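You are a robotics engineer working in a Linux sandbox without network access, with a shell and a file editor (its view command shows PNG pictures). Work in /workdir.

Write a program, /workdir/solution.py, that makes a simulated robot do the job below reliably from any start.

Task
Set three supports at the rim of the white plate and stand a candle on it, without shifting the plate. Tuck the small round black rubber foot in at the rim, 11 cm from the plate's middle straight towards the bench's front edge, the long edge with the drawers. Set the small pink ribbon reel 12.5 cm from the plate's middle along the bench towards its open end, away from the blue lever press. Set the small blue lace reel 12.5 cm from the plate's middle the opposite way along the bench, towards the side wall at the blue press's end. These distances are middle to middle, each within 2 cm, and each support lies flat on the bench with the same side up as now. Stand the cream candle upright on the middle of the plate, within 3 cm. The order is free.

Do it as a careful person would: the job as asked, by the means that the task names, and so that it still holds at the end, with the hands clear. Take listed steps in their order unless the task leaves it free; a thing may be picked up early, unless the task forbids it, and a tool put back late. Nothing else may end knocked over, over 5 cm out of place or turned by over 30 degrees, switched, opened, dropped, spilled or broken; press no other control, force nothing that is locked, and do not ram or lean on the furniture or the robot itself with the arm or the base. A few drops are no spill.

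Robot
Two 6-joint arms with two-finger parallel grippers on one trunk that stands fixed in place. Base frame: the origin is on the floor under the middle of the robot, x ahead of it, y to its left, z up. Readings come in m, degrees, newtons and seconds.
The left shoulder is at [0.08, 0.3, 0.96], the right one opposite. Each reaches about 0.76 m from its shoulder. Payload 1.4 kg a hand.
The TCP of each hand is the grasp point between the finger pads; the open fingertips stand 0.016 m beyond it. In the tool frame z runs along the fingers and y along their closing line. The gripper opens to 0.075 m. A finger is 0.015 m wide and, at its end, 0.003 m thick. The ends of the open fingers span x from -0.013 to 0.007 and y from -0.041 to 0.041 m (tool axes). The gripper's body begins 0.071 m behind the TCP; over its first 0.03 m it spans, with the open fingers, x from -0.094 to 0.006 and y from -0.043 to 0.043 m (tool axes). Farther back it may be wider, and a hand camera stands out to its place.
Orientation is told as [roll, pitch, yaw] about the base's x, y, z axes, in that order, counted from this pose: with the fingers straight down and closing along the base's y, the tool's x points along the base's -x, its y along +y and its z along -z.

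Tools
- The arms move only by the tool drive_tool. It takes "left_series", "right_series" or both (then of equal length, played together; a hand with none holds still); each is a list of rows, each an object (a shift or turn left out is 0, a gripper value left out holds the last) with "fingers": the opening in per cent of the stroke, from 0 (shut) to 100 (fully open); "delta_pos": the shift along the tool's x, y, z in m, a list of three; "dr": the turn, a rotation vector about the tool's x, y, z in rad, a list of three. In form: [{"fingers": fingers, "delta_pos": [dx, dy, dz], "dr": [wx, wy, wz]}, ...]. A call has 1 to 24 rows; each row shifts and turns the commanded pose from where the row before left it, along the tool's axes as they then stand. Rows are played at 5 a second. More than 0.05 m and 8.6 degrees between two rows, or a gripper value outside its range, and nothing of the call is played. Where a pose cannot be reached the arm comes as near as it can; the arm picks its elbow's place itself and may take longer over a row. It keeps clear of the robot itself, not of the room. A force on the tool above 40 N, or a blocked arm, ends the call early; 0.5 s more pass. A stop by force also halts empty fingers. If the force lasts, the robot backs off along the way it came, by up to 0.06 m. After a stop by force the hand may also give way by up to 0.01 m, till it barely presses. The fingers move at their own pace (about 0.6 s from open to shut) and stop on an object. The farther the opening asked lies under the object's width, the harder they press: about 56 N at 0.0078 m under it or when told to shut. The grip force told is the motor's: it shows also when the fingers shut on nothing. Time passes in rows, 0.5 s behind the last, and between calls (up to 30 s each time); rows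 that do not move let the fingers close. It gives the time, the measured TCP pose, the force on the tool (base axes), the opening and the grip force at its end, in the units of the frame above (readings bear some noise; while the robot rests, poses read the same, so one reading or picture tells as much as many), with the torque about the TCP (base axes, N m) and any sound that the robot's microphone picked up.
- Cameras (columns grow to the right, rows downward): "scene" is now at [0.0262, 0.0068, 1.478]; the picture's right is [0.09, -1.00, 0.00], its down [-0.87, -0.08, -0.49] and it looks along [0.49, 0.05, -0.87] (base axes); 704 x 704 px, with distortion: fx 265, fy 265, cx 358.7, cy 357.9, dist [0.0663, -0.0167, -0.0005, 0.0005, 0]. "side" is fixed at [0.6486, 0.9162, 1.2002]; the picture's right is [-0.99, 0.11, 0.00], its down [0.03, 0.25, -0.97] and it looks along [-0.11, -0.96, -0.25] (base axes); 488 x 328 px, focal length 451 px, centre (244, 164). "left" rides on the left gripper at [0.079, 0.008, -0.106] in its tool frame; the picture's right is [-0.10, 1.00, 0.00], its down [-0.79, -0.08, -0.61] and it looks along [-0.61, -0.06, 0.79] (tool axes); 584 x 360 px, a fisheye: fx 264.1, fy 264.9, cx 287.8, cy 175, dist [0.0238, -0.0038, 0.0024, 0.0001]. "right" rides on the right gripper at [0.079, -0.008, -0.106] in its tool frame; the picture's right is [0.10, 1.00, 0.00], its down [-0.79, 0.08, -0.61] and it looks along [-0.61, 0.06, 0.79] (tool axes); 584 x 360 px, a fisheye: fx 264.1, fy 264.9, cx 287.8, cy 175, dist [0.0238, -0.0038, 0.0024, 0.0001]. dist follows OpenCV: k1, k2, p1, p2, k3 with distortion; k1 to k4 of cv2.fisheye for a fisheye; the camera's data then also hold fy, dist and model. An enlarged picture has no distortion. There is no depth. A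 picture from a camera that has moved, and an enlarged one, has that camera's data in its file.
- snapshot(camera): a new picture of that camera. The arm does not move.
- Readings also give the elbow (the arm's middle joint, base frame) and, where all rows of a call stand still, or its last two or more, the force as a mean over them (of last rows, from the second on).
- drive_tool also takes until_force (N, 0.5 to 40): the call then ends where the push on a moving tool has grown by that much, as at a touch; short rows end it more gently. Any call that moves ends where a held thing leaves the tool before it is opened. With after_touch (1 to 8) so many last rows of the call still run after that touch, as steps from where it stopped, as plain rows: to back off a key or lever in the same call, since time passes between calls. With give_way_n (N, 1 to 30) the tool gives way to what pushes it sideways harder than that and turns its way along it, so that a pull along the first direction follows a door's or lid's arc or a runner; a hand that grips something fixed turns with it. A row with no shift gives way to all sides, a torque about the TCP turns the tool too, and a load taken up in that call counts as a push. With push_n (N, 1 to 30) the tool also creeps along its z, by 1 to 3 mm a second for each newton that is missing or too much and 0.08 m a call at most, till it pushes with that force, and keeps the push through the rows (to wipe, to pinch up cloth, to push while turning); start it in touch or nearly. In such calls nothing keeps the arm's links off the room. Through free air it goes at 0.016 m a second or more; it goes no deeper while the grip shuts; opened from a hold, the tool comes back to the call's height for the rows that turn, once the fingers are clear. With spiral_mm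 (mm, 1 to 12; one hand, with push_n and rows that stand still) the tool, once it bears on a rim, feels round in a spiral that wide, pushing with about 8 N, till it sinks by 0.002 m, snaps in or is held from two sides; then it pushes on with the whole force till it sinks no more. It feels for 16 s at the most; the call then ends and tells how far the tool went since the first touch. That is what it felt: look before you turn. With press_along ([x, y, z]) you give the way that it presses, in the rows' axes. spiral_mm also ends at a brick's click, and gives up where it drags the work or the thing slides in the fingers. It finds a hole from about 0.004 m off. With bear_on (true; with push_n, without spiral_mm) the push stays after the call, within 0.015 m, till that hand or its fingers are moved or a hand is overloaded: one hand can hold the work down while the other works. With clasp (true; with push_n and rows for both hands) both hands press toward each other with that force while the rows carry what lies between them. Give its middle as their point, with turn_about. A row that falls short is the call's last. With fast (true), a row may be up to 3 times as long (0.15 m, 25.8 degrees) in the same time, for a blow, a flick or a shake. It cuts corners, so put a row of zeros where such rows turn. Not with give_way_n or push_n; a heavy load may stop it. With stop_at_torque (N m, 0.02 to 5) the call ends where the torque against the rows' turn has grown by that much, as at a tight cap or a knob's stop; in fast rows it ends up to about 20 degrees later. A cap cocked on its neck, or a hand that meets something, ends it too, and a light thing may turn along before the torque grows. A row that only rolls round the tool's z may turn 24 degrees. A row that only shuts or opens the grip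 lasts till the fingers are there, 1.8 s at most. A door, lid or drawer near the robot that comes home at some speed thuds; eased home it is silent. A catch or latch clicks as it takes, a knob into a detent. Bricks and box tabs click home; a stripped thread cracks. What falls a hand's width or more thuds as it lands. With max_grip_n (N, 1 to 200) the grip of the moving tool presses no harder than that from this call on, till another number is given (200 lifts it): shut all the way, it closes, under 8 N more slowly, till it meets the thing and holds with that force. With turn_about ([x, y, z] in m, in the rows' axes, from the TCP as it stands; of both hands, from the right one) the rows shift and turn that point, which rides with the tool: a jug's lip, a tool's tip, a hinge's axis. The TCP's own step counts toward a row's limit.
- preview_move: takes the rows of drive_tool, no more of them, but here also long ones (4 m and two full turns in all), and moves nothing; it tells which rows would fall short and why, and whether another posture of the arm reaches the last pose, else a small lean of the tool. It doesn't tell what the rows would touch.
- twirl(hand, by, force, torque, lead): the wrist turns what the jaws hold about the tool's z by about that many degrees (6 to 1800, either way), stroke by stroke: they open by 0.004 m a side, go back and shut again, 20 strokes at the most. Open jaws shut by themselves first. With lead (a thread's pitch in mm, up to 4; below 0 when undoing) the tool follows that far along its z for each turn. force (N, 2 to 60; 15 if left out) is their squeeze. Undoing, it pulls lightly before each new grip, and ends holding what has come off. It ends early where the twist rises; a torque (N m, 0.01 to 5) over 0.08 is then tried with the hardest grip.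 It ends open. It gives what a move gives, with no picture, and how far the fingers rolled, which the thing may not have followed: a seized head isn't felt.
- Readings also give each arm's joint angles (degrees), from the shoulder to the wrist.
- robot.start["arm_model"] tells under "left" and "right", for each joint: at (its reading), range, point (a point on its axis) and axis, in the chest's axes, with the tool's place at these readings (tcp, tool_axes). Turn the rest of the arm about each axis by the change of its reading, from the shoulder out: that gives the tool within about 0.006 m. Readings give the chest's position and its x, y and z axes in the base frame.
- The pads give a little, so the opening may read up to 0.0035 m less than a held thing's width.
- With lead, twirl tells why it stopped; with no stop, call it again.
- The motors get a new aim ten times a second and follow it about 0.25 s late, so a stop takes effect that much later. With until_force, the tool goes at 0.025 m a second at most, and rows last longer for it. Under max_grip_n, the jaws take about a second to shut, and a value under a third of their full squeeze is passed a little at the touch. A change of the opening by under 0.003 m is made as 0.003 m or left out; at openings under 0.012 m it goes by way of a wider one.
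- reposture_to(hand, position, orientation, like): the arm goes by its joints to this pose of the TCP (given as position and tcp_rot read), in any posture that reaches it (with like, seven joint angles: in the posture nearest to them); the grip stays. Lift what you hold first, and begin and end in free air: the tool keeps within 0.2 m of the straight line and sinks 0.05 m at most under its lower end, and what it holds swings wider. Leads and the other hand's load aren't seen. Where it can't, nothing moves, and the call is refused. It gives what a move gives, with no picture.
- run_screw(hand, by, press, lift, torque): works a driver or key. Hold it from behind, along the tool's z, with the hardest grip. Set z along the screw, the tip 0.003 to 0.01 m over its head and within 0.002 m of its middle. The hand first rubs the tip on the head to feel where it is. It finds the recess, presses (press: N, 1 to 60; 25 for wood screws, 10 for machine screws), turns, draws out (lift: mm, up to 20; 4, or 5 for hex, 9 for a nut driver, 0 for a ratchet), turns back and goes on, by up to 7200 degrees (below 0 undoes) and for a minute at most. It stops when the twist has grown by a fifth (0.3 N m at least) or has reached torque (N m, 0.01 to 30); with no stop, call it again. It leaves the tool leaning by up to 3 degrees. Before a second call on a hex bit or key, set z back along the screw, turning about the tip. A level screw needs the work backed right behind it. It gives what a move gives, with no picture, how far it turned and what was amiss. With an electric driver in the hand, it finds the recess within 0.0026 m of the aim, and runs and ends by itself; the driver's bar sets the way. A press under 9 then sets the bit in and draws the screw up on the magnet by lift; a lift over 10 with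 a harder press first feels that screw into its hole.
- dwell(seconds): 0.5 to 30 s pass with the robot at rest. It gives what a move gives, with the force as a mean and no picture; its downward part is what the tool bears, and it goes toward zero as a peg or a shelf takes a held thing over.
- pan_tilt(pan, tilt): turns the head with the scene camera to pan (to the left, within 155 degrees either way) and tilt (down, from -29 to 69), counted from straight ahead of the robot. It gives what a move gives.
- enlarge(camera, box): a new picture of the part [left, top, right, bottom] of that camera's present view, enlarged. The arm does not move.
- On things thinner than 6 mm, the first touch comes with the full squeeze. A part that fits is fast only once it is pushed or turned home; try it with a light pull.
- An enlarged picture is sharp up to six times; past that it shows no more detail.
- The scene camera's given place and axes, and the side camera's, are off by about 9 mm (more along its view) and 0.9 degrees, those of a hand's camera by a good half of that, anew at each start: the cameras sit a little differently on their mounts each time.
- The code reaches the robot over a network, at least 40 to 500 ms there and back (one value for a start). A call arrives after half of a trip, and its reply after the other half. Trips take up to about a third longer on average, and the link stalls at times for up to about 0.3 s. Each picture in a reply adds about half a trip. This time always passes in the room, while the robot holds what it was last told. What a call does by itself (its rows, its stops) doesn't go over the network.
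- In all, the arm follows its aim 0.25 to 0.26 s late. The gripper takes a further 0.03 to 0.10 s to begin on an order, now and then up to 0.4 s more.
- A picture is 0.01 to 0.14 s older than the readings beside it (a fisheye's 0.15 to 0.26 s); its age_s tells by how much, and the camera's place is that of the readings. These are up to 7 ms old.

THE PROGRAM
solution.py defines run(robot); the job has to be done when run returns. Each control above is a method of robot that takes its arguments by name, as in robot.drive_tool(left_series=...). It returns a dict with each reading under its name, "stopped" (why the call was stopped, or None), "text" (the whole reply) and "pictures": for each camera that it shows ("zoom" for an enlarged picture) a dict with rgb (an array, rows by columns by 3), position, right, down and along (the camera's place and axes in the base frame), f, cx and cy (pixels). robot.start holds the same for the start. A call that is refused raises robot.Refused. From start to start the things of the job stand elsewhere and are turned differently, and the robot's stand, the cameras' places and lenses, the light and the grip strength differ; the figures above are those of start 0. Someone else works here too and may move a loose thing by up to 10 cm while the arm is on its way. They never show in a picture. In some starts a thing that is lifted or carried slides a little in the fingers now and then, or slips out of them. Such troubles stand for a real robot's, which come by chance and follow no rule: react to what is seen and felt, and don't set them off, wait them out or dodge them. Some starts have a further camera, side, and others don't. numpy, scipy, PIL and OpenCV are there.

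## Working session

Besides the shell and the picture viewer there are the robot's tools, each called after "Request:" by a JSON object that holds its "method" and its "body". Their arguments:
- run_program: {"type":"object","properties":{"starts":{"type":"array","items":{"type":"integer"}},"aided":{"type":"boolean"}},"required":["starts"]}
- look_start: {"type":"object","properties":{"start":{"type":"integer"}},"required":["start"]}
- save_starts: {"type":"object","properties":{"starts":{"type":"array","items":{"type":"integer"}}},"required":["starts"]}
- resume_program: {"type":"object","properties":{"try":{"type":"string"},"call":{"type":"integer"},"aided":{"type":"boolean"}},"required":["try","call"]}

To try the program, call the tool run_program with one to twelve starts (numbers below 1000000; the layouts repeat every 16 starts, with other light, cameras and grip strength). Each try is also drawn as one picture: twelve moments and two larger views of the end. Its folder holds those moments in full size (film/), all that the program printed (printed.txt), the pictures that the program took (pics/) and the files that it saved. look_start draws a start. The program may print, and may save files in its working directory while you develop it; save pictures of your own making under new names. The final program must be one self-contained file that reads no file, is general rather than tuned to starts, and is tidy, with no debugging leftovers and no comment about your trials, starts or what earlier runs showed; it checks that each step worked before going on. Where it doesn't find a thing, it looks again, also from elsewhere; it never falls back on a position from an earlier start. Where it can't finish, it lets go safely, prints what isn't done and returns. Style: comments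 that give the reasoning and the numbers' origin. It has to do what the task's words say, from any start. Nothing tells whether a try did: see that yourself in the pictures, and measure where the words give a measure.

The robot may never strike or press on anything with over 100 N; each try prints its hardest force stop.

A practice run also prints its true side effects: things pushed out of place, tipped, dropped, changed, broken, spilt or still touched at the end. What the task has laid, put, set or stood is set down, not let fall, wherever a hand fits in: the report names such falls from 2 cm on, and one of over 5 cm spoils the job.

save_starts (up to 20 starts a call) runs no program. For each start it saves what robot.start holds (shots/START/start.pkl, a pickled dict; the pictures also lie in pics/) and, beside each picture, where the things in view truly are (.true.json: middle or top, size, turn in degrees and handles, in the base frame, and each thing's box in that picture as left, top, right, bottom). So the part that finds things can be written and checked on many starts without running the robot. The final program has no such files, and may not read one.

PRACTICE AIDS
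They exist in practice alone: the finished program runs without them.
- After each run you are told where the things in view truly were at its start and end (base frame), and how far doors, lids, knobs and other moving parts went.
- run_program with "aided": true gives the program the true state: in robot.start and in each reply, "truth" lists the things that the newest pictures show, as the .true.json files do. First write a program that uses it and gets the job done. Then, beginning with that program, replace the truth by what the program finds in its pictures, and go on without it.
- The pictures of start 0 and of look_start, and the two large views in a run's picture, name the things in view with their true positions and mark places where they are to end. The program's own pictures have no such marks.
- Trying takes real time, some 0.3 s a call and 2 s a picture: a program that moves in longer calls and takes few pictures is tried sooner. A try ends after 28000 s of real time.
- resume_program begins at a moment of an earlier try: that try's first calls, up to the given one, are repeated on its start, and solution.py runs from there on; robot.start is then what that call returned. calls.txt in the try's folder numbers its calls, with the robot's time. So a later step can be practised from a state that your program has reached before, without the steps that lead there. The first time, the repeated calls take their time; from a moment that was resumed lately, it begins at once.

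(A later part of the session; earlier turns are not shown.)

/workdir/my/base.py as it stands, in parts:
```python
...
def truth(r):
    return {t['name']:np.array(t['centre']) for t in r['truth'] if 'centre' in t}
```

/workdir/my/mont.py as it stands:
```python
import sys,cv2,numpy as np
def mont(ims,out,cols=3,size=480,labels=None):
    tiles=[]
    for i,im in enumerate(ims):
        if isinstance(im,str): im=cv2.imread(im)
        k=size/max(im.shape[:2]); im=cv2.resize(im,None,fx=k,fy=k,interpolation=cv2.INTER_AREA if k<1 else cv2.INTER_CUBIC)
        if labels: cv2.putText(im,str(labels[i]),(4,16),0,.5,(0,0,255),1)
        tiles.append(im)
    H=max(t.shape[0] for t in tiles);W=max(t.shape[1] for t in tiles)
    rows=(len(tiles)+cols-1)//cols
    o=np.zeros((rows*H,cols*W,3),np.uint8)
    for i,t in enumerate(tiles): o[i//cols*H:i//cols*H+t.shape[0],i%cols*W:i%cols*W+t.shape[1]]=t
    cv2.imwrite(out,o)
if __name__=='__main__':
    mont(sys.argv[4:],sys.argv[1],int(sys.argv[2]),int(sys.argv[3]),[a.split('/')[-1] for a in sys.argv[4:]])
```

View /workdir/my/m.png

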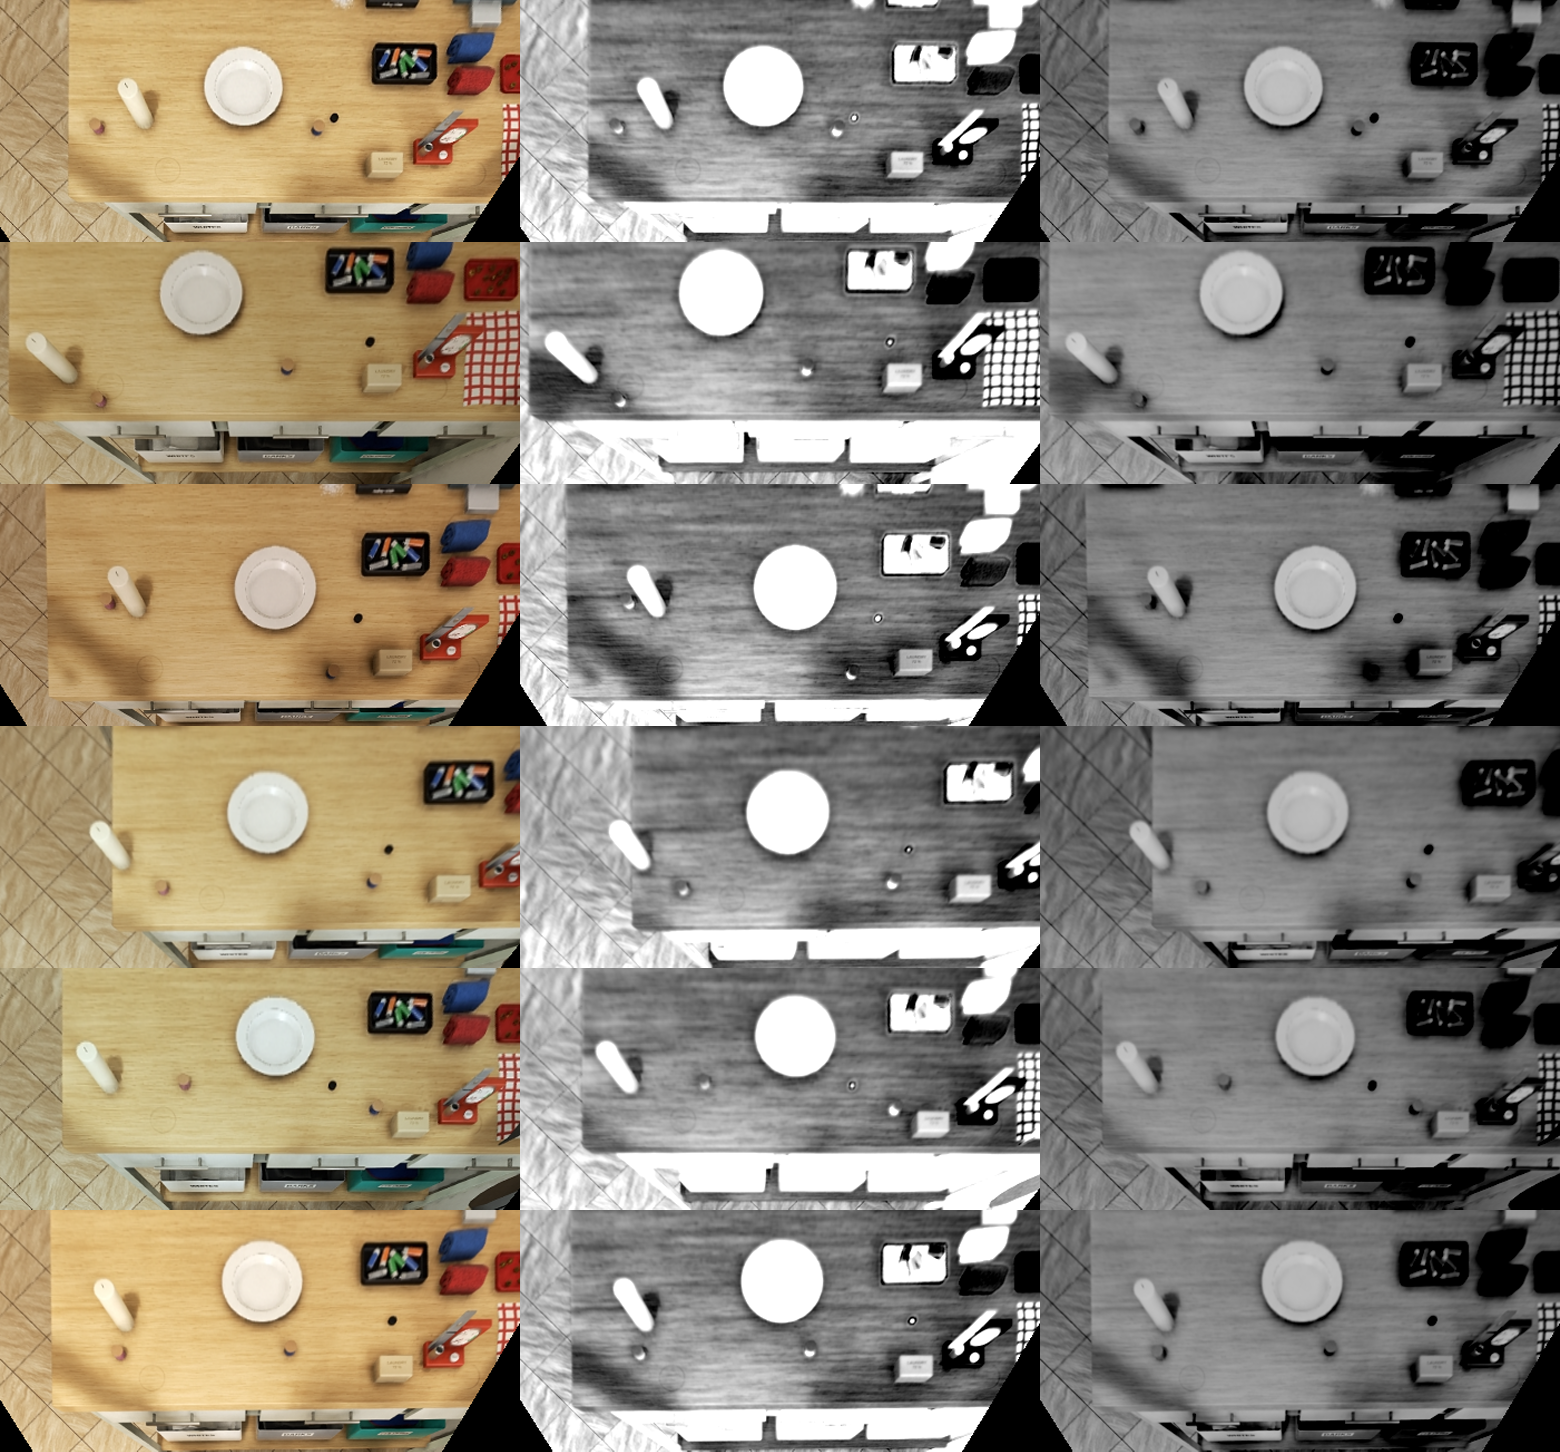

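```bash
mkdir -p /workdir/src && cd /workdir/src && cat > a_head.py <<'E'
"""Set three supports at the rim of the plate and stand the candle on it.

The head camera maps the bench. One thing at a time is then moved by whichever arm has the
most room for it, and the bench is mapped again, until all four are seen in their places.
The arms read several mm and degrees off, so the hand cameras keep correcting them: all five
things are upright and round, and the outline of such a thing tells where the hand truly is.
"""
from collections import namedtuple

import cv2
import numpy as np
from scipy import ndimage
from scipy.optimize import least_squares
from scipy.spatial.transform import Rotation

UP = np.array([0.0, 0.0, 1.0])
FLAT = np.array([1.0, 1.0, 0.0])
BENCH = 0.86            # height of the bench top
PLATE_FLOOR = 0.008     # the plate's flat middle lies this far above the bench ...
PLATE_WELL = 0.06       # ... and has this radius
STROKE = 0.075          # full opening of a gripper

PLATE, CANDLE, RIBBON, LACE, FOOT = "plate", "candle", "ribbon reel", "lace reel", "rubber foot"

# radius, height: the thing's size. low, high: (radius, height) of the lower and upper edge that a
# camera sees (of a reel, those of its coloured band); waist: the radius in between.
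# probe: how far to either side of an edge the colours are compared.
Shape = namedtuple("Shape", "radius height low high waist probe")
REEL = Shape(0.016, 0.020, (0.0141, 0.0023), (0.0152, 0.0177), 0.0144, 0.0025)
SHAPES = {
    PLATE: Shape(0.105, 0.024, (0.1046, 0.0215), (0.1045, 0.0227), None, 0.004),
    CANDLE: Shape(0.024, 0.100, (0.0232, 0.0015), (0.0228, 0.0995), 0.0239, 0.005),
    RIBBON: REEL,
    LACE: REEL,
    FOOT: Shape(0.011, 0.009, (0.0102, 0.0006), (0.0103, 0.0083), 0.0108, 0.003),
}

# From the task: each place as (towards the front edge, towards the open end) from the plate's
# middle, and its tolerance. The tall candle comes first, since it is most in the hands' way.
GOALS = {
    CANDLE: ((0.0, 0.0), 0.03),
    RIBBON: ((0.0, 0.125), 0.02),
    LACE: ((0.0, -0.125), 0.02),
    FOOT: ((0.11, 0.0), 0.02),
}


class Setback(Exception):
    """A step did not work; the hand has to get clear and the bench be looked at again."""


def unit(v):
    return v / np.maximum(np.linalg.norm(v, axis=-1, keepdims=True), 1e-12)


def apart(a, b):
    """Distance as seen from above."""
    return np.hypot(a[..., 0] - b[..., 0], a[..., 1] - b[..., 1])


def ramp(x, low, high):
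    return np.clip((x - low) / (high - low), 0, 1)


def grid(*axes):
    return np.stack(np.meshgrid(*axes, indexing="ij"), -1)


def circle(radius, count=24):
    angle = np.linspace(0, 2 * np.pi, count, endpoint=False)
    return radius * np.c_[np.cos(angle), np.sin(angle), 0 * angle]


def cylinder(name, base, axis=UP, spare=0.0):
    """Points round the lower and the upper rim of a thing."""
    shape = SHAPES[name]
    turn = Rotation.from_rotvec(np.cross(UP, axis))
    ring = base + turn.apply(circle(shape.radius + spare))
    return np.r_[ring - spare * axis, ring + (shape.height + spare) * axis]


E
cat > b_vision.py <<'E'
# ------------------------------------------------------------------------------------ pictures

class View:
    """A picture with its camera, whose colours are told relative to the bench's wood."""

    def __init__(self, picture, origin, axes):
        self.picture, self.origin, self.axes = picture, origin, axes
        self.blind = np.zeros(picture["rgb"].shape[:2], np.uint8)
        if picture.get("model") == "fisheye":       # its corners are black
            v, u = np.indices(self.blind.shape)
            self.blind[np.hypot(u - picture["cx"], v - picture["cy"]) > 1.1 * picture["f"]] = 1

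    def project(self, points):
        c = self.picture
        x, y, z = np.moveaxis((points - self.origin) @ self.axes, -1, 0)
        z, d = np.maximum(z, 1e-3), c.get("dist")
        u, v = x / z, y / z
        if c.get("model") == "fisheye":
            r = np.hypot(u, v) + 1e-12
            angle = np.arctan(r)
            k = angle / r * np.polyval([*d[3::-1], 1], angle ** 2)
            u, v = u * k, v * k
        elif d is not None:
            r2 = np.minimum(u * u + v * v, 3)       # the polynomial folds back outside the picture
            k = np.polyval([d[4], d[1], d[0], 1], r2)
            u, v = (u * k + 2 * d[2] * u * v + d[3] * (r2 + 2 * u * u),
                    v * k + 2 * d[3] * u * v + d[2] * (r2 + 2 * v * v))
        return np.stack([c["cx"] + c["f"] * u, c["cy"] + c.get("fy", c["f"]) * v], -1)

    def sample(self, image, points):
        """The image's values where the points show; NaN where they don't."""
        uv = (self.project(points) - 0.5).astype(np.float32).reshape(-1, 2)
        sheet = np.resize(uv, (len(uv) // 1000 + 1, 1000, 2))       # remap wants a 2-D layout
        values = cv2.remap(image, sheet, None, cv2.INTER_LINEAR, borderValue=(np.nan,) * 4)
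        depth = image.shape[2:]
        return values.reshape(-1, *depth)[:len(uv)].reshape(points.shape[:-1] + depth)

    def cover(self, mask, points):
        """Marks the convex body spanned by the points in a mask."""
        uv = np.clip(self.project(points), -3000, 3000).astype(np.int32)
        cv2.fillConvexPoly(mask, cv2.convexHull(uv), 1)

    def box(self, point, radius):
        """A square of the picture, for enlarge, that holds a ball round the point."""
        size = np.array(self.blind.shape[::-1])
        half = min(self.picture["f"] * radius / np.linalg.norm(point - self.origin), size.min() / 2)
        middle = np.clip(self.project(point), half, size - half)
        return [int(edge) for edge in (*(middle - half), *(middle + half))]

    def balance(self, near):
        """Takes out brightness and colour cast, by the wood that lies round a point."""
        log = np.log(cv2.GaussianBlur(self.picture["rgb"].astype(np.float32), (0, 0), 0.7) + 10)
        log[self.blind > 0] = np.nan
        steps = np.linspace(-0.2, 0.2, 81)
        wood = self.sample(log, near * FLAT + grid(steps, steps, [BENCH]).reshape(-1, 3))
        wood = wood[np.isfinite(wood[:, 0])]
        if len(wood):
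            yellow = wood @ [0.5, 0.5, -1]      # the wood is the yellowest thing on the bench
            log -= np.median(wood[yellow >= np.median(yellow)], 0)
        else:
            log[:] = np.nan
        mix = np.float32([[1 / 3, 1 / 3, 1 / 3], [1, -1, 0], [-0.5, -0.5, 1]]).T
        self.light, self.red, self.blue = np.moveaxis(log @ mix, -1, 0)
        self.colour = np.exp(log) @ mix * np.float32([0.5, 1, 1])   # edges: shadows count half
        return self

    def likeness(self, name):
        """How well each pixel has a thing's colour, 0 to 1. Against the wood, the plate measures
        0.3 to 0.45 in blue, the candle 0.17 to 0.3, the pink band 0.3 in red and in blue, the blue
        band 1.0 in blue and -0.4 in red, and the foot -1.5 in light."""
        if name == PLATE:
            return ramp(self.blue, 0.13, 0.27) * ramp(self.light, -0.8, -0.45)
        if name == CANDLE:
            return ramp(self.blue, 0.04, 0.18) * ramp(self.light, -0.8, -0.45)
        if name == RIBBON:
            return ramp(self.red, 0.05, 0.17) * ramp(self.blue, 0.1, 0.24)
        if name == LACE:
            return ramp(self.blue, 0.4, 0.7) * ramp(-self.red, 0.05, 0.2)
        return ramp(-self.light, 0.8, 1.25) * ramp(-self.blue, -1.0, -0.7)

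    def foreign(self):
        """1 where the picture shows anything but wood, lit or in shadow."""
        other = (self.blue > 0.11) | (np.abs(self.red) > 0.2) | (self.light < -1.2)
        return other.astype(np.float32)


def outline(name, base, axis, eye, count):
    """Points on the outline that a thing shows to the eye, and the outward normals there."""
    shape = SHAPES[name]
    (low_r, low_z), (high_r, high_z) = shape.low, shape.high
    base = base[..., None, :]
    rise = ((eye - base) @ axis)[..., None]
    toward = eye - base - rise * axis
    limb = np.arccos(np.minimum(low_r / np.linalg.norm(toward, axis=-1, keepdims=True), 0.95))
    toward = unit(toward)
    across = np.cross(axis, toward)
    spread = np.linspace(-1, 1, 2 * count if name == PLATE else count)[:, None]
    points, tangents = [], []

    def arc(radius, z, angle, sense):
        points.append(base + radius * (np.cos(angle) * toward + np.sin(angle) * across) + z * axis)
        tangents.append(sense * (np.cos(angle) * across - np.sin(angle) * toward))

    if name == PLATE:
        arc(low_r, low_z, 0.96 * spread * limb, 1)
        arc(high_r, high_z, np.pi + 0.96 * spread * (np.pi - limb), 1)
    else:
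        arc(low_r, low_z, 0.8 * spread * limb, 1)
        if shape is REEL:       # the upper flange hides the band's upper corners
            arc(high_r, high_z, 0.65 * spread * limb, -1)
        else:
            above = rise > high_z
            far, near = np.pi + 0.85 * spread * (np.pi - limb), 0.8 * spread * limb
            arc(high_r, high_z, np.where(above, far, near), np.where(above, 1, -1))
        levels = np.linspace(0.1, 0.6 if shape is REEL else 0.9,
                             round(0.7 * count * shape.height / (2 * shape.radius)))
        for side in (1, -1):
            edge = shape.waist * (np.cos(limb) * toward + side * np.sin(limb) * across)
            points.append(base + edge + (low_z + (high_z - low_z) * levels[:, None]) * axis)
            tangents.append(np.broadcast_to(side * axis, points[-1].shape))
    points = np.concatenate(points, -2)
    return points, unit(np.cross(np.concatenate(tangents, -2), eye - points))


def search(view, like, name, bases, axis=UP):
    """Of the given places, the one where the thing's colour best ends at its outline, with a
    score from -1 to 1."""
    shape = SHAPES[name]
    if name != PLATE:       # a quick sieve first: the side that faces the camera has the colour
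        face = 0.45 * shape.height * axis + 0.9 * shape.radius * unit((view.origin - bases) * FLAT)
        bases = bases[view.sample(like, bases + face) > 0.3]
    best = None, -1.0
    for part in np.array_split(bases, len(bases) // 4000 + 1) if len(bases) else ():
        points, normals = outline(name, part, axis, view.origin, 7)
        inside = view.sample(like, points - shape.probe * normals)
        outside = view.sample(like, points + shape.probe * normals)
        votes = inside * (1 - outside) - 0.5 * (1 - inside)
        score = np.nansum(votes, -1) / np.maximum(np.isfinite(votes).sum(-1), 0.6 * votes.shape[-1])
        if score.max() > best[1]:
            best = part[score.argmax()], score.max()
    return best


def edges(view, like, points, normals, reach):
    """Looks along each normal for the edge. Gives its offset, a weight, the size of a pixel there
    and whether the point is in sight at all."""
    pixel = np.linalg.norm(points - view.origin, axis=-1) / view.picture["f"]
    half = int(2 * max(reach / pixel.mean(), 2)) + 6        # in samples, two to a pixel
    offsets = 0.5 * pixel[:, None] * np.arange(-half, half + 1)
    line = points[:, None] + offsets[..., None] * normals[:, None]
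    colour, alike = view.sample(view.colour, line), view.sample(like, line)
    # An edge is a jump in colour over 2 px, with the thing's colour 3 px inside but not outside.
    jump = np.linalg.norm(colour[:, 8:-4] - colour[:, 4:-8], axis=-1)
    merit = np.nan_to_num(jump * (0.15 + alike[:, :-12]) * (1.3 - alike[:, 12:]))
    merit *= np.exp(-0.7 * np.linspace(-1, 1, jump.shape[1]) ** 2)
    row, peak = np.arange(len(points)), merit.argmax(1)
    for _ in range(3):      # climb to the jump's own peak, to a fraction of a sample
        peak = np.clip(np.rint(peak).astype(int), 1, jump.shape[1] - 2)
        before, here, after = (jump[row, peak + k] for k in (-1, 0, 1))
        seen = np.isfinite(alike[row, peak] + alike[row, peak + 12] + alike[:, half])
        bend = np.minimum(2 * (before - 2 * here + after), -1e-6)
        peak = peak + np.nan_to_num(np.clip((before - after) / bend, -1, 1))
    weight = np.where(seen, ramp(merit.max(1), 0.008, 0.04), 0)
    return 0.5 * pixel * (peak + 6 - half), weight, pixel, seen


# covariance: of the base's shift and the axis's turn. seen: the share of the outline that is in
# sight. agree: the share of that which lies on an edge.
Fit = namedtuple("Fit", "base axis covariance seen agree")


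def fit(view, like, name, base, axis=UP, shift=(0.03, 0.03, 0.03), lean=0.08):
    """Fits a thing's outline to the picture's edges; shift and lean say how loose the guess is."""
    first_base, first_axis = base, axis
    prior = np.diag(1 / np.r_[shift, lean, lean, lean] ** 2)
    for reach in SHAPES[name].probe * np.array([2, 1.5, 1, 0.7, 0.4, 0.4]):
        points, normals = outline(name, base, axis, view.origin, 20)
        offset, weight, pixel, seen = edges(view, like, points, normals, reach)
        slope = np.c_[normals, np.cross(points - base, normals)]
        pull = prior @ np.r_[first_base - base, np.cross(axis, first_axis)]
        noise, step = np.hypot(0.7 * pixel, 0.0004), np.zeros(6)
        for scale in reach * 0.7 ** np.arange(8):       # stray edges lose their say by degrees
            stray = (offset - slope @ step) / np.maximum(1.5 * noise, scale)
            say = weight / noise ** 2 / (1 + stray ** 2) / 3    # neighbours err alike, by threes
            information = slope.T @ (say[:, None] * slope) + prior
            step = np.linalg.solve(information, slope.T @ (say * offset) + pull)
        base, axis = base + step[:3], Rotation.from_rotvec(step[3:]).apply(axis)
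    on_edge = (weight > 0.5) & (np.abs(offset - slope @ step) < 2 * noise)
    return Fit(base, axis, np.linalg.inv(information), seen.mean(),
               on_edge.sum() / max(seen.sum(), 1))


def fingertip(view, guess):
    """The pixel of a black fingertip near the guessed point, or None without a bright ground."""
    mm = 0.001 * view.picture["f"] / np.linalg.norm(guess - view.origin)
    half = int(14 * mm)     # three times the error of the camera's mount
    left, top = view.project(guess).astype(int) - half
    patch = view.picture["rgb"][max(top, 0):top + 2 * half, max(left, 0):left + 2 * half]
    if patch.shape[:2] != (2 * half, 2 * half):
        return None
    grey = cv2.GaussianBlur(patch.astype(np.float32).mean(-1), (0, 0), 0.6)
    grey = cv2.resize(grey, None, fx=4, fy=4, interpolation=cv2.INTER_CUBIC)
    finger, ground = np.percentile(grey[-8:], 8), np.median(grey)
    if ground < 2.2 * finger:
        return None
    _, labels = cv2.connectedComponents((grey < 0.6 * finger + 0.4 * ground).astype(np.uint8))
    v, u = np.nonzero(labels == 1 + np.bincount(labels[-1], minlength=2)[1:].argmax())
    if not len(v) or v.min() == 0:
        return None
    end = v < v.min() + 4 * mm      # the finger comes in from below; this is its last millimetre
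    return np.array([left, top]) + (np.array([u[end].mean(), v[end].mean()]) + 0.5) / 4


E
cat > c_bench.py <<'E'
# ----------------------------------------------------------------------------------- the bench

class Bench:
    """What the head camera shows of the bench: the things' places, its edges and its clutter."""

    CELL = 0.006
    CORNER = np.array([0.18, -0.9, BENCH])      # the mapped space: all that the hands can reach
    CELLS = (140, 280, 32)
    TALLEST = 0.13                              # nothing within reach stands higher

    def __init__(self, robot):
        self.robot, self.at = robot, {}

    def survey(self, pan=0):
        """Maps the bench anew. What isn't seen now has no place in the map."""
        self.robot.pan_tilt(pan=pan, tilt=50)       # at this tilt the bench is mid-picture
        middle = np.array([0.55, 0.0, BENCH])
        whole = self.view(self.robot.snapshot(camera="scene")["pictures"]["scene"]).balance(middle)
        area = grid(np.arange(0.3, 0.9, 0.007), np.arange(-0.5, 0.5, 0.007), [BENCH])
        plate, score = search(whole, whole.likeness(PLATE), PLATE, area.reshape(-1, 3))
        if score < 0.4:
            raise Setback("the plate is not in sight")
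        views = [whole]
        for aside in (0.0, 0.36, -0.36):        # three close views that overlap
            point = plate + [-0.06, aside, 0]
            reply = self.robot.enlarge(camera="scene", box=whole.box(point, 0.28))
            views.append(self.view(reply["pictures"]["zoom"]).balance(point))
        plate = fit(views[1], views[1].likeness(PLATE), PLATE, plate, lean=0.016).base
        # The plate's known size tells its range, and so how far off the camera's given place is.
        error = (plate - whole.origin) * (BENCH - plate[2]) / (plate[2] - whole.origin[2])
        for view in views:
            view.origin = view.origin + error
        self.at = {PLATE: plate + error}
        self.find_edges(whole)
        for name in GOALS:
            self.find(name, views[1:])
        self.map_clutter(whole)

    @staticmethod
    def view(picture):
        axes = np.c_[picture["right"], picture["down"], picture["along"]]
        return View(picture, np.array(picture["position"], float), axes)

    def find_edges(self, view):
        """The front edge and the open end are the lines where the wood gives way to the white
        drawers and to the paler floor."""
        plate = self.at[PLATE]

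        def edge(outward, length, offsets):
            lines = plate + offsets[:, None, None] * outward + length
            paleness = np.nan_to_num(np.clip(view.sample(view.blue, lines), -0.1, 0.25))
            step = np.median(paleness[3:] - paleness[:-3], axis=1)
            return step.max(), offsets[step.argmax() + 1]

        found = []
        for angle in np.radians(np.arange(-20, 20.1, 0.5)):
            front = np.array([-np.cos(angle), -np.sin(angle), 0])
            length = np.linspace(-0.35, 0.35, 71)[:, None] * np.cross(front, UP)
            lines = plate + np.arange(0.13, 0.42, 0.003)[:, None, None] * front + length
            profile = np.nan_to_num(np.clip(view.sample(view.blue, lines), -0.1, 0.25)).mean(1)
            found.append((np.sum(np.diff(profile) ** 2), angle))
        angle = max(found)[1]
        self.front = np.array([-np.cos(angle), -np.sin(angle), 0])
        self.along = np.cross(self.front, UP)
        spread = np.linspace(-1, 1, 61)[:, None]
        self.to_front = edge(self.front, 0.3 * spread * self.along, np.arange(0.13, 0.42, 0.003))[1]
        self.to_end = edge(self.along, 0.2 * spread * self.front, np.arange(0.15, 0.8, 0.004))[1]
        self.corner = plate + self.to_front * self.front + self.to_end * self.along

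    def inside(self, points):
        """How far the points lie within the bench's front edge and open end."""
        return np.minimum((self.corner - points) @ self.front, (self.corner - points) @ self.along)

    def rest(self, points):
        """The points brought to the level that a thing rests on there."""
        level = BENCH + PLATE_FLOOR * (apart(points, self.at[PLATE]) < PLATE_WELL)
        return points * FLAT + np.multiply.outer(level, UP)

    def find(self, name, views):
        """Searches the whole bench top for a thing that stands upright, and maps it if found."""
        shape = SHAPES[name]
        step = 1.2 * shape.probe
        bases = grid(np.arange(0.2, 0.85, step), np.arange(-0.7, 0.7, step), [BENCH]).reshape(-1, 3)
        bases = self.rest(bases[self.inside(bases) > -0.01])
        off_plate = apart(bases, self.at[PLATE]) > SHAPES[PLATE].radius - 0.02
        best = 0.35, None
        for view in views:
            like = view.likeness(name)
            # Look-alikes among the clutter have no bare wood round them.
            spots = bases[off_plate & (view.sample(like, bases + 0.5 * shape.height * UP) > 0.02)
                          if name in (CANDLE, FOOT) else off_plate]
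            spots = spots[view.sample(like, spots + 0.45 * shape.height * UP + 0.9 * shape.radius
                                      * unit((view.origin - spots) * FLAT)) > 0.3]
            ring = view.sample(view.foreign(), spots[:, None] + circle(shape.radius + 0.012))
            base, score = search(view, like, name, spots[np.nan_to_num(ring, nan=1).mean(1) < 0.65])
            if score > best[0]:
                best = score, (view, like, name, base)
        if best[1]:
            found = fit(*best[1], shift=(0.01, 0.01, 0.001), lean=0.016)
            if found.agree > 0.4:
                self.at[name] = self.rest(found.base)

    def map_clutter(self, view):
        """Anything foreign is taken to be as tall as its picture allows, which errs on the safe
        side. The map holds each cell's distance from that."""
        known = np.zeros_like(view.blind)
        for name, base in self.at.items():
            view.cover(known, cylinder(name, base, spare=0.012))
        other = cv2.morphologyEx(view.foreign() * (known == 0), cv2.MORPH_OPEN, np.ones((3, 3)))
        cells = self.CORNER + self.CELL * grid(*map(np.arange, self.CELLS))
        full = view.sample(other, cells) > 0.5
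        full &= (self.inside(cells) > 0.015) & (cells[..., 2] < BENCH + self.TALLEST)
        full = np.logical_and.accumulate(full, axis=2)      # things stand on the bench
        self.clutter = ndimage.distance_transform_edt(~full, self.CELL) - self.CELL / 2

    def gap(self, points, but=()):
        """The distance from each point to the nearest thing on the bench."""
        index = np.moveaxis((points - self.CORNER) / self.CELL, -1, 0)
        gap = ndimage.map_coordinates(self.clutter, index, order=1, mode="nearest")
        for name, base in self.at.items():
            if name not in but:
                wick = 0.01 if name == CANDLE else 0.0
                beside = apart(points, base) - SHAPES[name].radius
                over = points[..., 2] - base[2] - SHAPES[name].height - wick
                outside = np.hypot(np.maximum(beside, 0), np.maximum(over, 0))
                gap = np.minimum(gap, outside + np.minimum(np.maximum(beside, over), 0))
        return gap

    def goal(self, name):
        to_front, to_end = GOALS[name][0]
        return self.rest(self.at[PLATE] + to_front * self.front + to_end * self.along)


E
cat > /workdir/my/t4.py <<'E'
import sys,warnings,time; sys.path.insert(0,'/workdir/my')
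import pickle,numpy as np,cv2
from mont import mont
import base as B
exec(''.join(open('/workdir/src/'+f).read() for f in('a_head.py','b_vision.py','c_bench.py')))
np.set_printoptions(suppress=True,linewidth=200,precision=1)
class Fake:
    def __init__(s,log):
        s.sc=[r for t,k,r in log if t=='scene'][0]; z=[r for t,k,r in log if t=='scenez']; s.z=[z[1],z[0],z[2]]
    def pan_tilt(s,**k): pass
    def snapshot(s,**k): return s.sc
    def enlarge(s,**k): return s.z.pop(0)
ims=[]
for s in (1,3,4,6,12,13):
    f=Fake(pickle.load(open(f'/workdir/runs/004_start{s}/log.pkl','rb'))); T=B.truth(f.sc)
    b=Bench(f); t=time.time(); b.survey()
    print(s,'%.1fs'%(time.time()-t),'ang %.1f'%np.degrees(np.arctan2(-b.front[1],-b.front[0])),(b.corner*100)[:2],'plate',(b.at[PLATE]-T[PLATE])[:2]*1000,*[f"{n[:4]} {((b.at[n]-b.at[PLATE])-(T[n]-T[PLATE]))[:2]*1000 if n in b.at else None}" for n in GOALS])
    H=(b.clutter<0).sum(2)[::-1,::-1]; im=cv2.applyColorMap((H*11).astype(np.uint8),cv2.COLORMAP_JET)
    for n,p in b.at.items():
        i,j=((p-b.CORNER)/b.CELL)[:2]; cv2.circle(im,(int(279-j),int(139-i)),int(SHAPES[n].radius/b.CELL),(255,255,255),1)
    ims.append(im)
mont(ims,'/workdir/my/m.png',2,600)
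E
cd /workdir; python3 my/t4.py
```

```text
1 0.8s ang 0.0 [30.1 47.8] plate [-18.6   8.1] cand [3.3 1.6] ribb [4.4 3.3] lace [ 1.  -0.3] rubb [ 0.2 -0. ]
3 0.7s ang 0.0 [37.8 62. ] plate [14.  2.] cand None ribb [0.8 1. ] lace [1.9 0.1] rubb [ 2.8 -2.6]
4 0.7s ang 0.0 [27.4 51.5] plate [ 4.7 -0.1] cand [-0.2  0.3] ribb [-0.8  0.4] lace [ 354.4 -302.7] rubb [ 1.5 -0.4]
6 0.6s ang 0.5 [30.1 35.2] plate [-15.7 -13.7] cand [-3.2 -2.7] ribb [-1.6 -1.2] lace [ 5.4 -4.3] rubb [ 7. -5.]
12 0.7s ang 0.0 [34.9 49.9] plate [-19.3  22.2] cand [4.5 3.7] ribb [3.7 0.7] lace [ 1.2 -0.8] rubb [ 1.1 -0.7]
13 0.6s ang 0.5 [31.1 51.4] plate [-2.7 -0.7] cand [-2.4 -1.1] ribb [-3.2 -2.1] lace [ 274.6 -415.9] rubb [ 5.9 -2.6]
```

View /workdir/my/m.png

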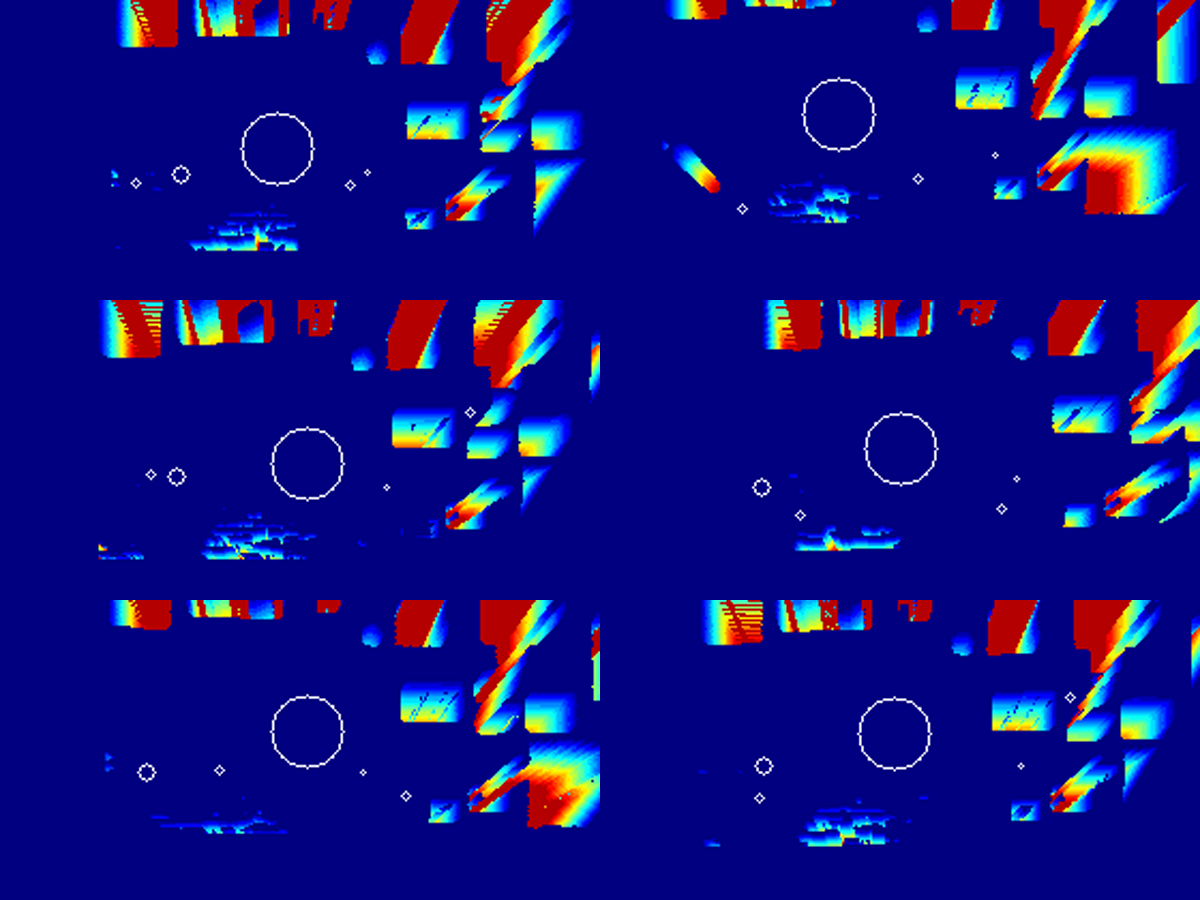

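```bash
cd /workdir/src && python3 - <<'E'
s=open('b_vision.py').read()
a=s.index('    def foreign(self):'); b=s.index('def outline(')
s=s[:a]+'''    def foreign(self):
        """1 where the picture shows anything but wood, lit or in shadow."""
        plain = (self.blue > 0.3) | (np.abs(self.red) > 0.2) | (self.light < -1.2)
        # Sheen makes the wood as pale as soap, but by degrees: judge against the median nearby.
        # A chequer of both extremes over the plainly foreign parts leaves that median unmoved.
        pale = cv2.GaussianBlur(np.nan_to_num(self.blue), (0, 0), self.picture["f"] / 250)
        chequer = np.indices(pale.shape).sum(0) % 2 * 255
        coded = np.where(plain, chequer, np.clip(128 + 400 * pale, 0, 255)).astype(np.uint8)
        level = (cv2.medianBlur(coded, int(0.1 * self.picture["f"]) * 2 + 1) - 128.0) / 400
        return (plain | (pale - level > 0.07)).astype(np.float32)


'''+s[b:]
s=s.replace('''def search(view, like, name, bases, axis=UP):
    """Of the given places, the one where the thing's colour best ends at its outline, with a
    score from -1 to 1."""
    shape = SHAPES[name]
    if name != PLATE:       # a quick sieve first: the side that faces the camera has the colour
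        face = 0.45 * shape.height * axis + 0.9 * shape.radius * unit((view.origin - bases) * FLAT)
        bases = bases[view.sample(like, bases + face) > 0.3]
    best = None, -1.0
''','''def sieve(view, like, name, bases, axis=UP):
    """The places where the side of the thing that faces the camera would have its colour."""
    shape = SHAPES[name]
    if name == PLATE:
        return bases
    face = 0.45 * shape.height * axis + 0.9 * shape.radius * unit((view.origin - bases) * FLAT)
    keep = view.sample(like, bases + face) > 0.3
    if shape is REEL:       # its top is bare card, unlike that of a sock or a battery
        keep &= ~(view.sample(like, bases + shape.height * axis) > 0.3)
    return bases[keep]


def search(view, like, name, bases, axis=UP):
    """Of the given places, the one where the thing's colour best ends at its outline, with a
    score from -1 to 1."""
    shape, best = SHAPES[name], (None, -1.0)
    bases = sieve(view, like, name, bases, axis)
''')
s=s.replace('''        """The image's values where the points show; NaN where they don't."""
''','''        """The image's values where the points show; NaN where they don't."""
''')
open('b_vision.py','w').write(s)
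s=open('c_bench.py').read()
a=s.index('        off_plate = apart'); b=s.index('            if score > best[0]:')
s=s[:a]+'''        bases = bases[apart(bases, self.at[PLATE]) > SHAPES[PLATE].radius - 0.02]
        best = 0.35, None
        for view in views:
            like = view.likeness(name)
            spots = sieve(view, like, name, bases)
            # Look-alikes among the clutter have no bare wood round them.
            ring = view.sample(view.foreign(), spots[:, None] + circle(shape.radius + 0.012))
            base, score = search(view, like, name, spots[np.nan_to_num(ring, nan=1).mean(1) < 0.65])
'''+s[b:]
open('c_bench.py','w').write(s)
E
cd /workdir; python3 my/t4.py
```

```text
1 1.1s ang 0.0 [30.1 47.8] plate [-18.6   8.1] cand [3.3 1.6] ribb [4.4 3.3] lace [ 1.  -0.3] rubb [ 0.2 -0. ]
3 0.9s ang 0.0 [37.8 62. ] plate [14.  2.] cand None ribb [0.8 1. ] lace [1.9 0.1] rubb [ 2.8 -2.6]
4 1.1s ang 0.0 [27.4 51.5] plate [ 4.7 -0.1] cand [-0.2  0.3] ribb [-0.8  0.4] lace None rubb [ 1.5 -0.4]
6 1.0s ang 0.5 [30.1 35.2] plate [-15.7 -13.7] cand [-3.2 -2.7] ribb [-1.6 -1.2] lace [ 5.4 -4.3] rubb [ 7. -5.]
12 0.9s ang 0.0 [34.9 49.9] plate [-19.3  22.2] cand [4.5 3.7] ribb [3.7 0.7] lace [ 1.2 -0.8] rubb [ 1.1 -0.7]
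13 1.0s ang 0.5 [31.1 51.4] plate [-2.7 -0.7] cand [-2.4 -1.1] ribb [-3.2 -2.1] lace [ 2.4 -1.9] rubb [ 5.9 -2.6]
```

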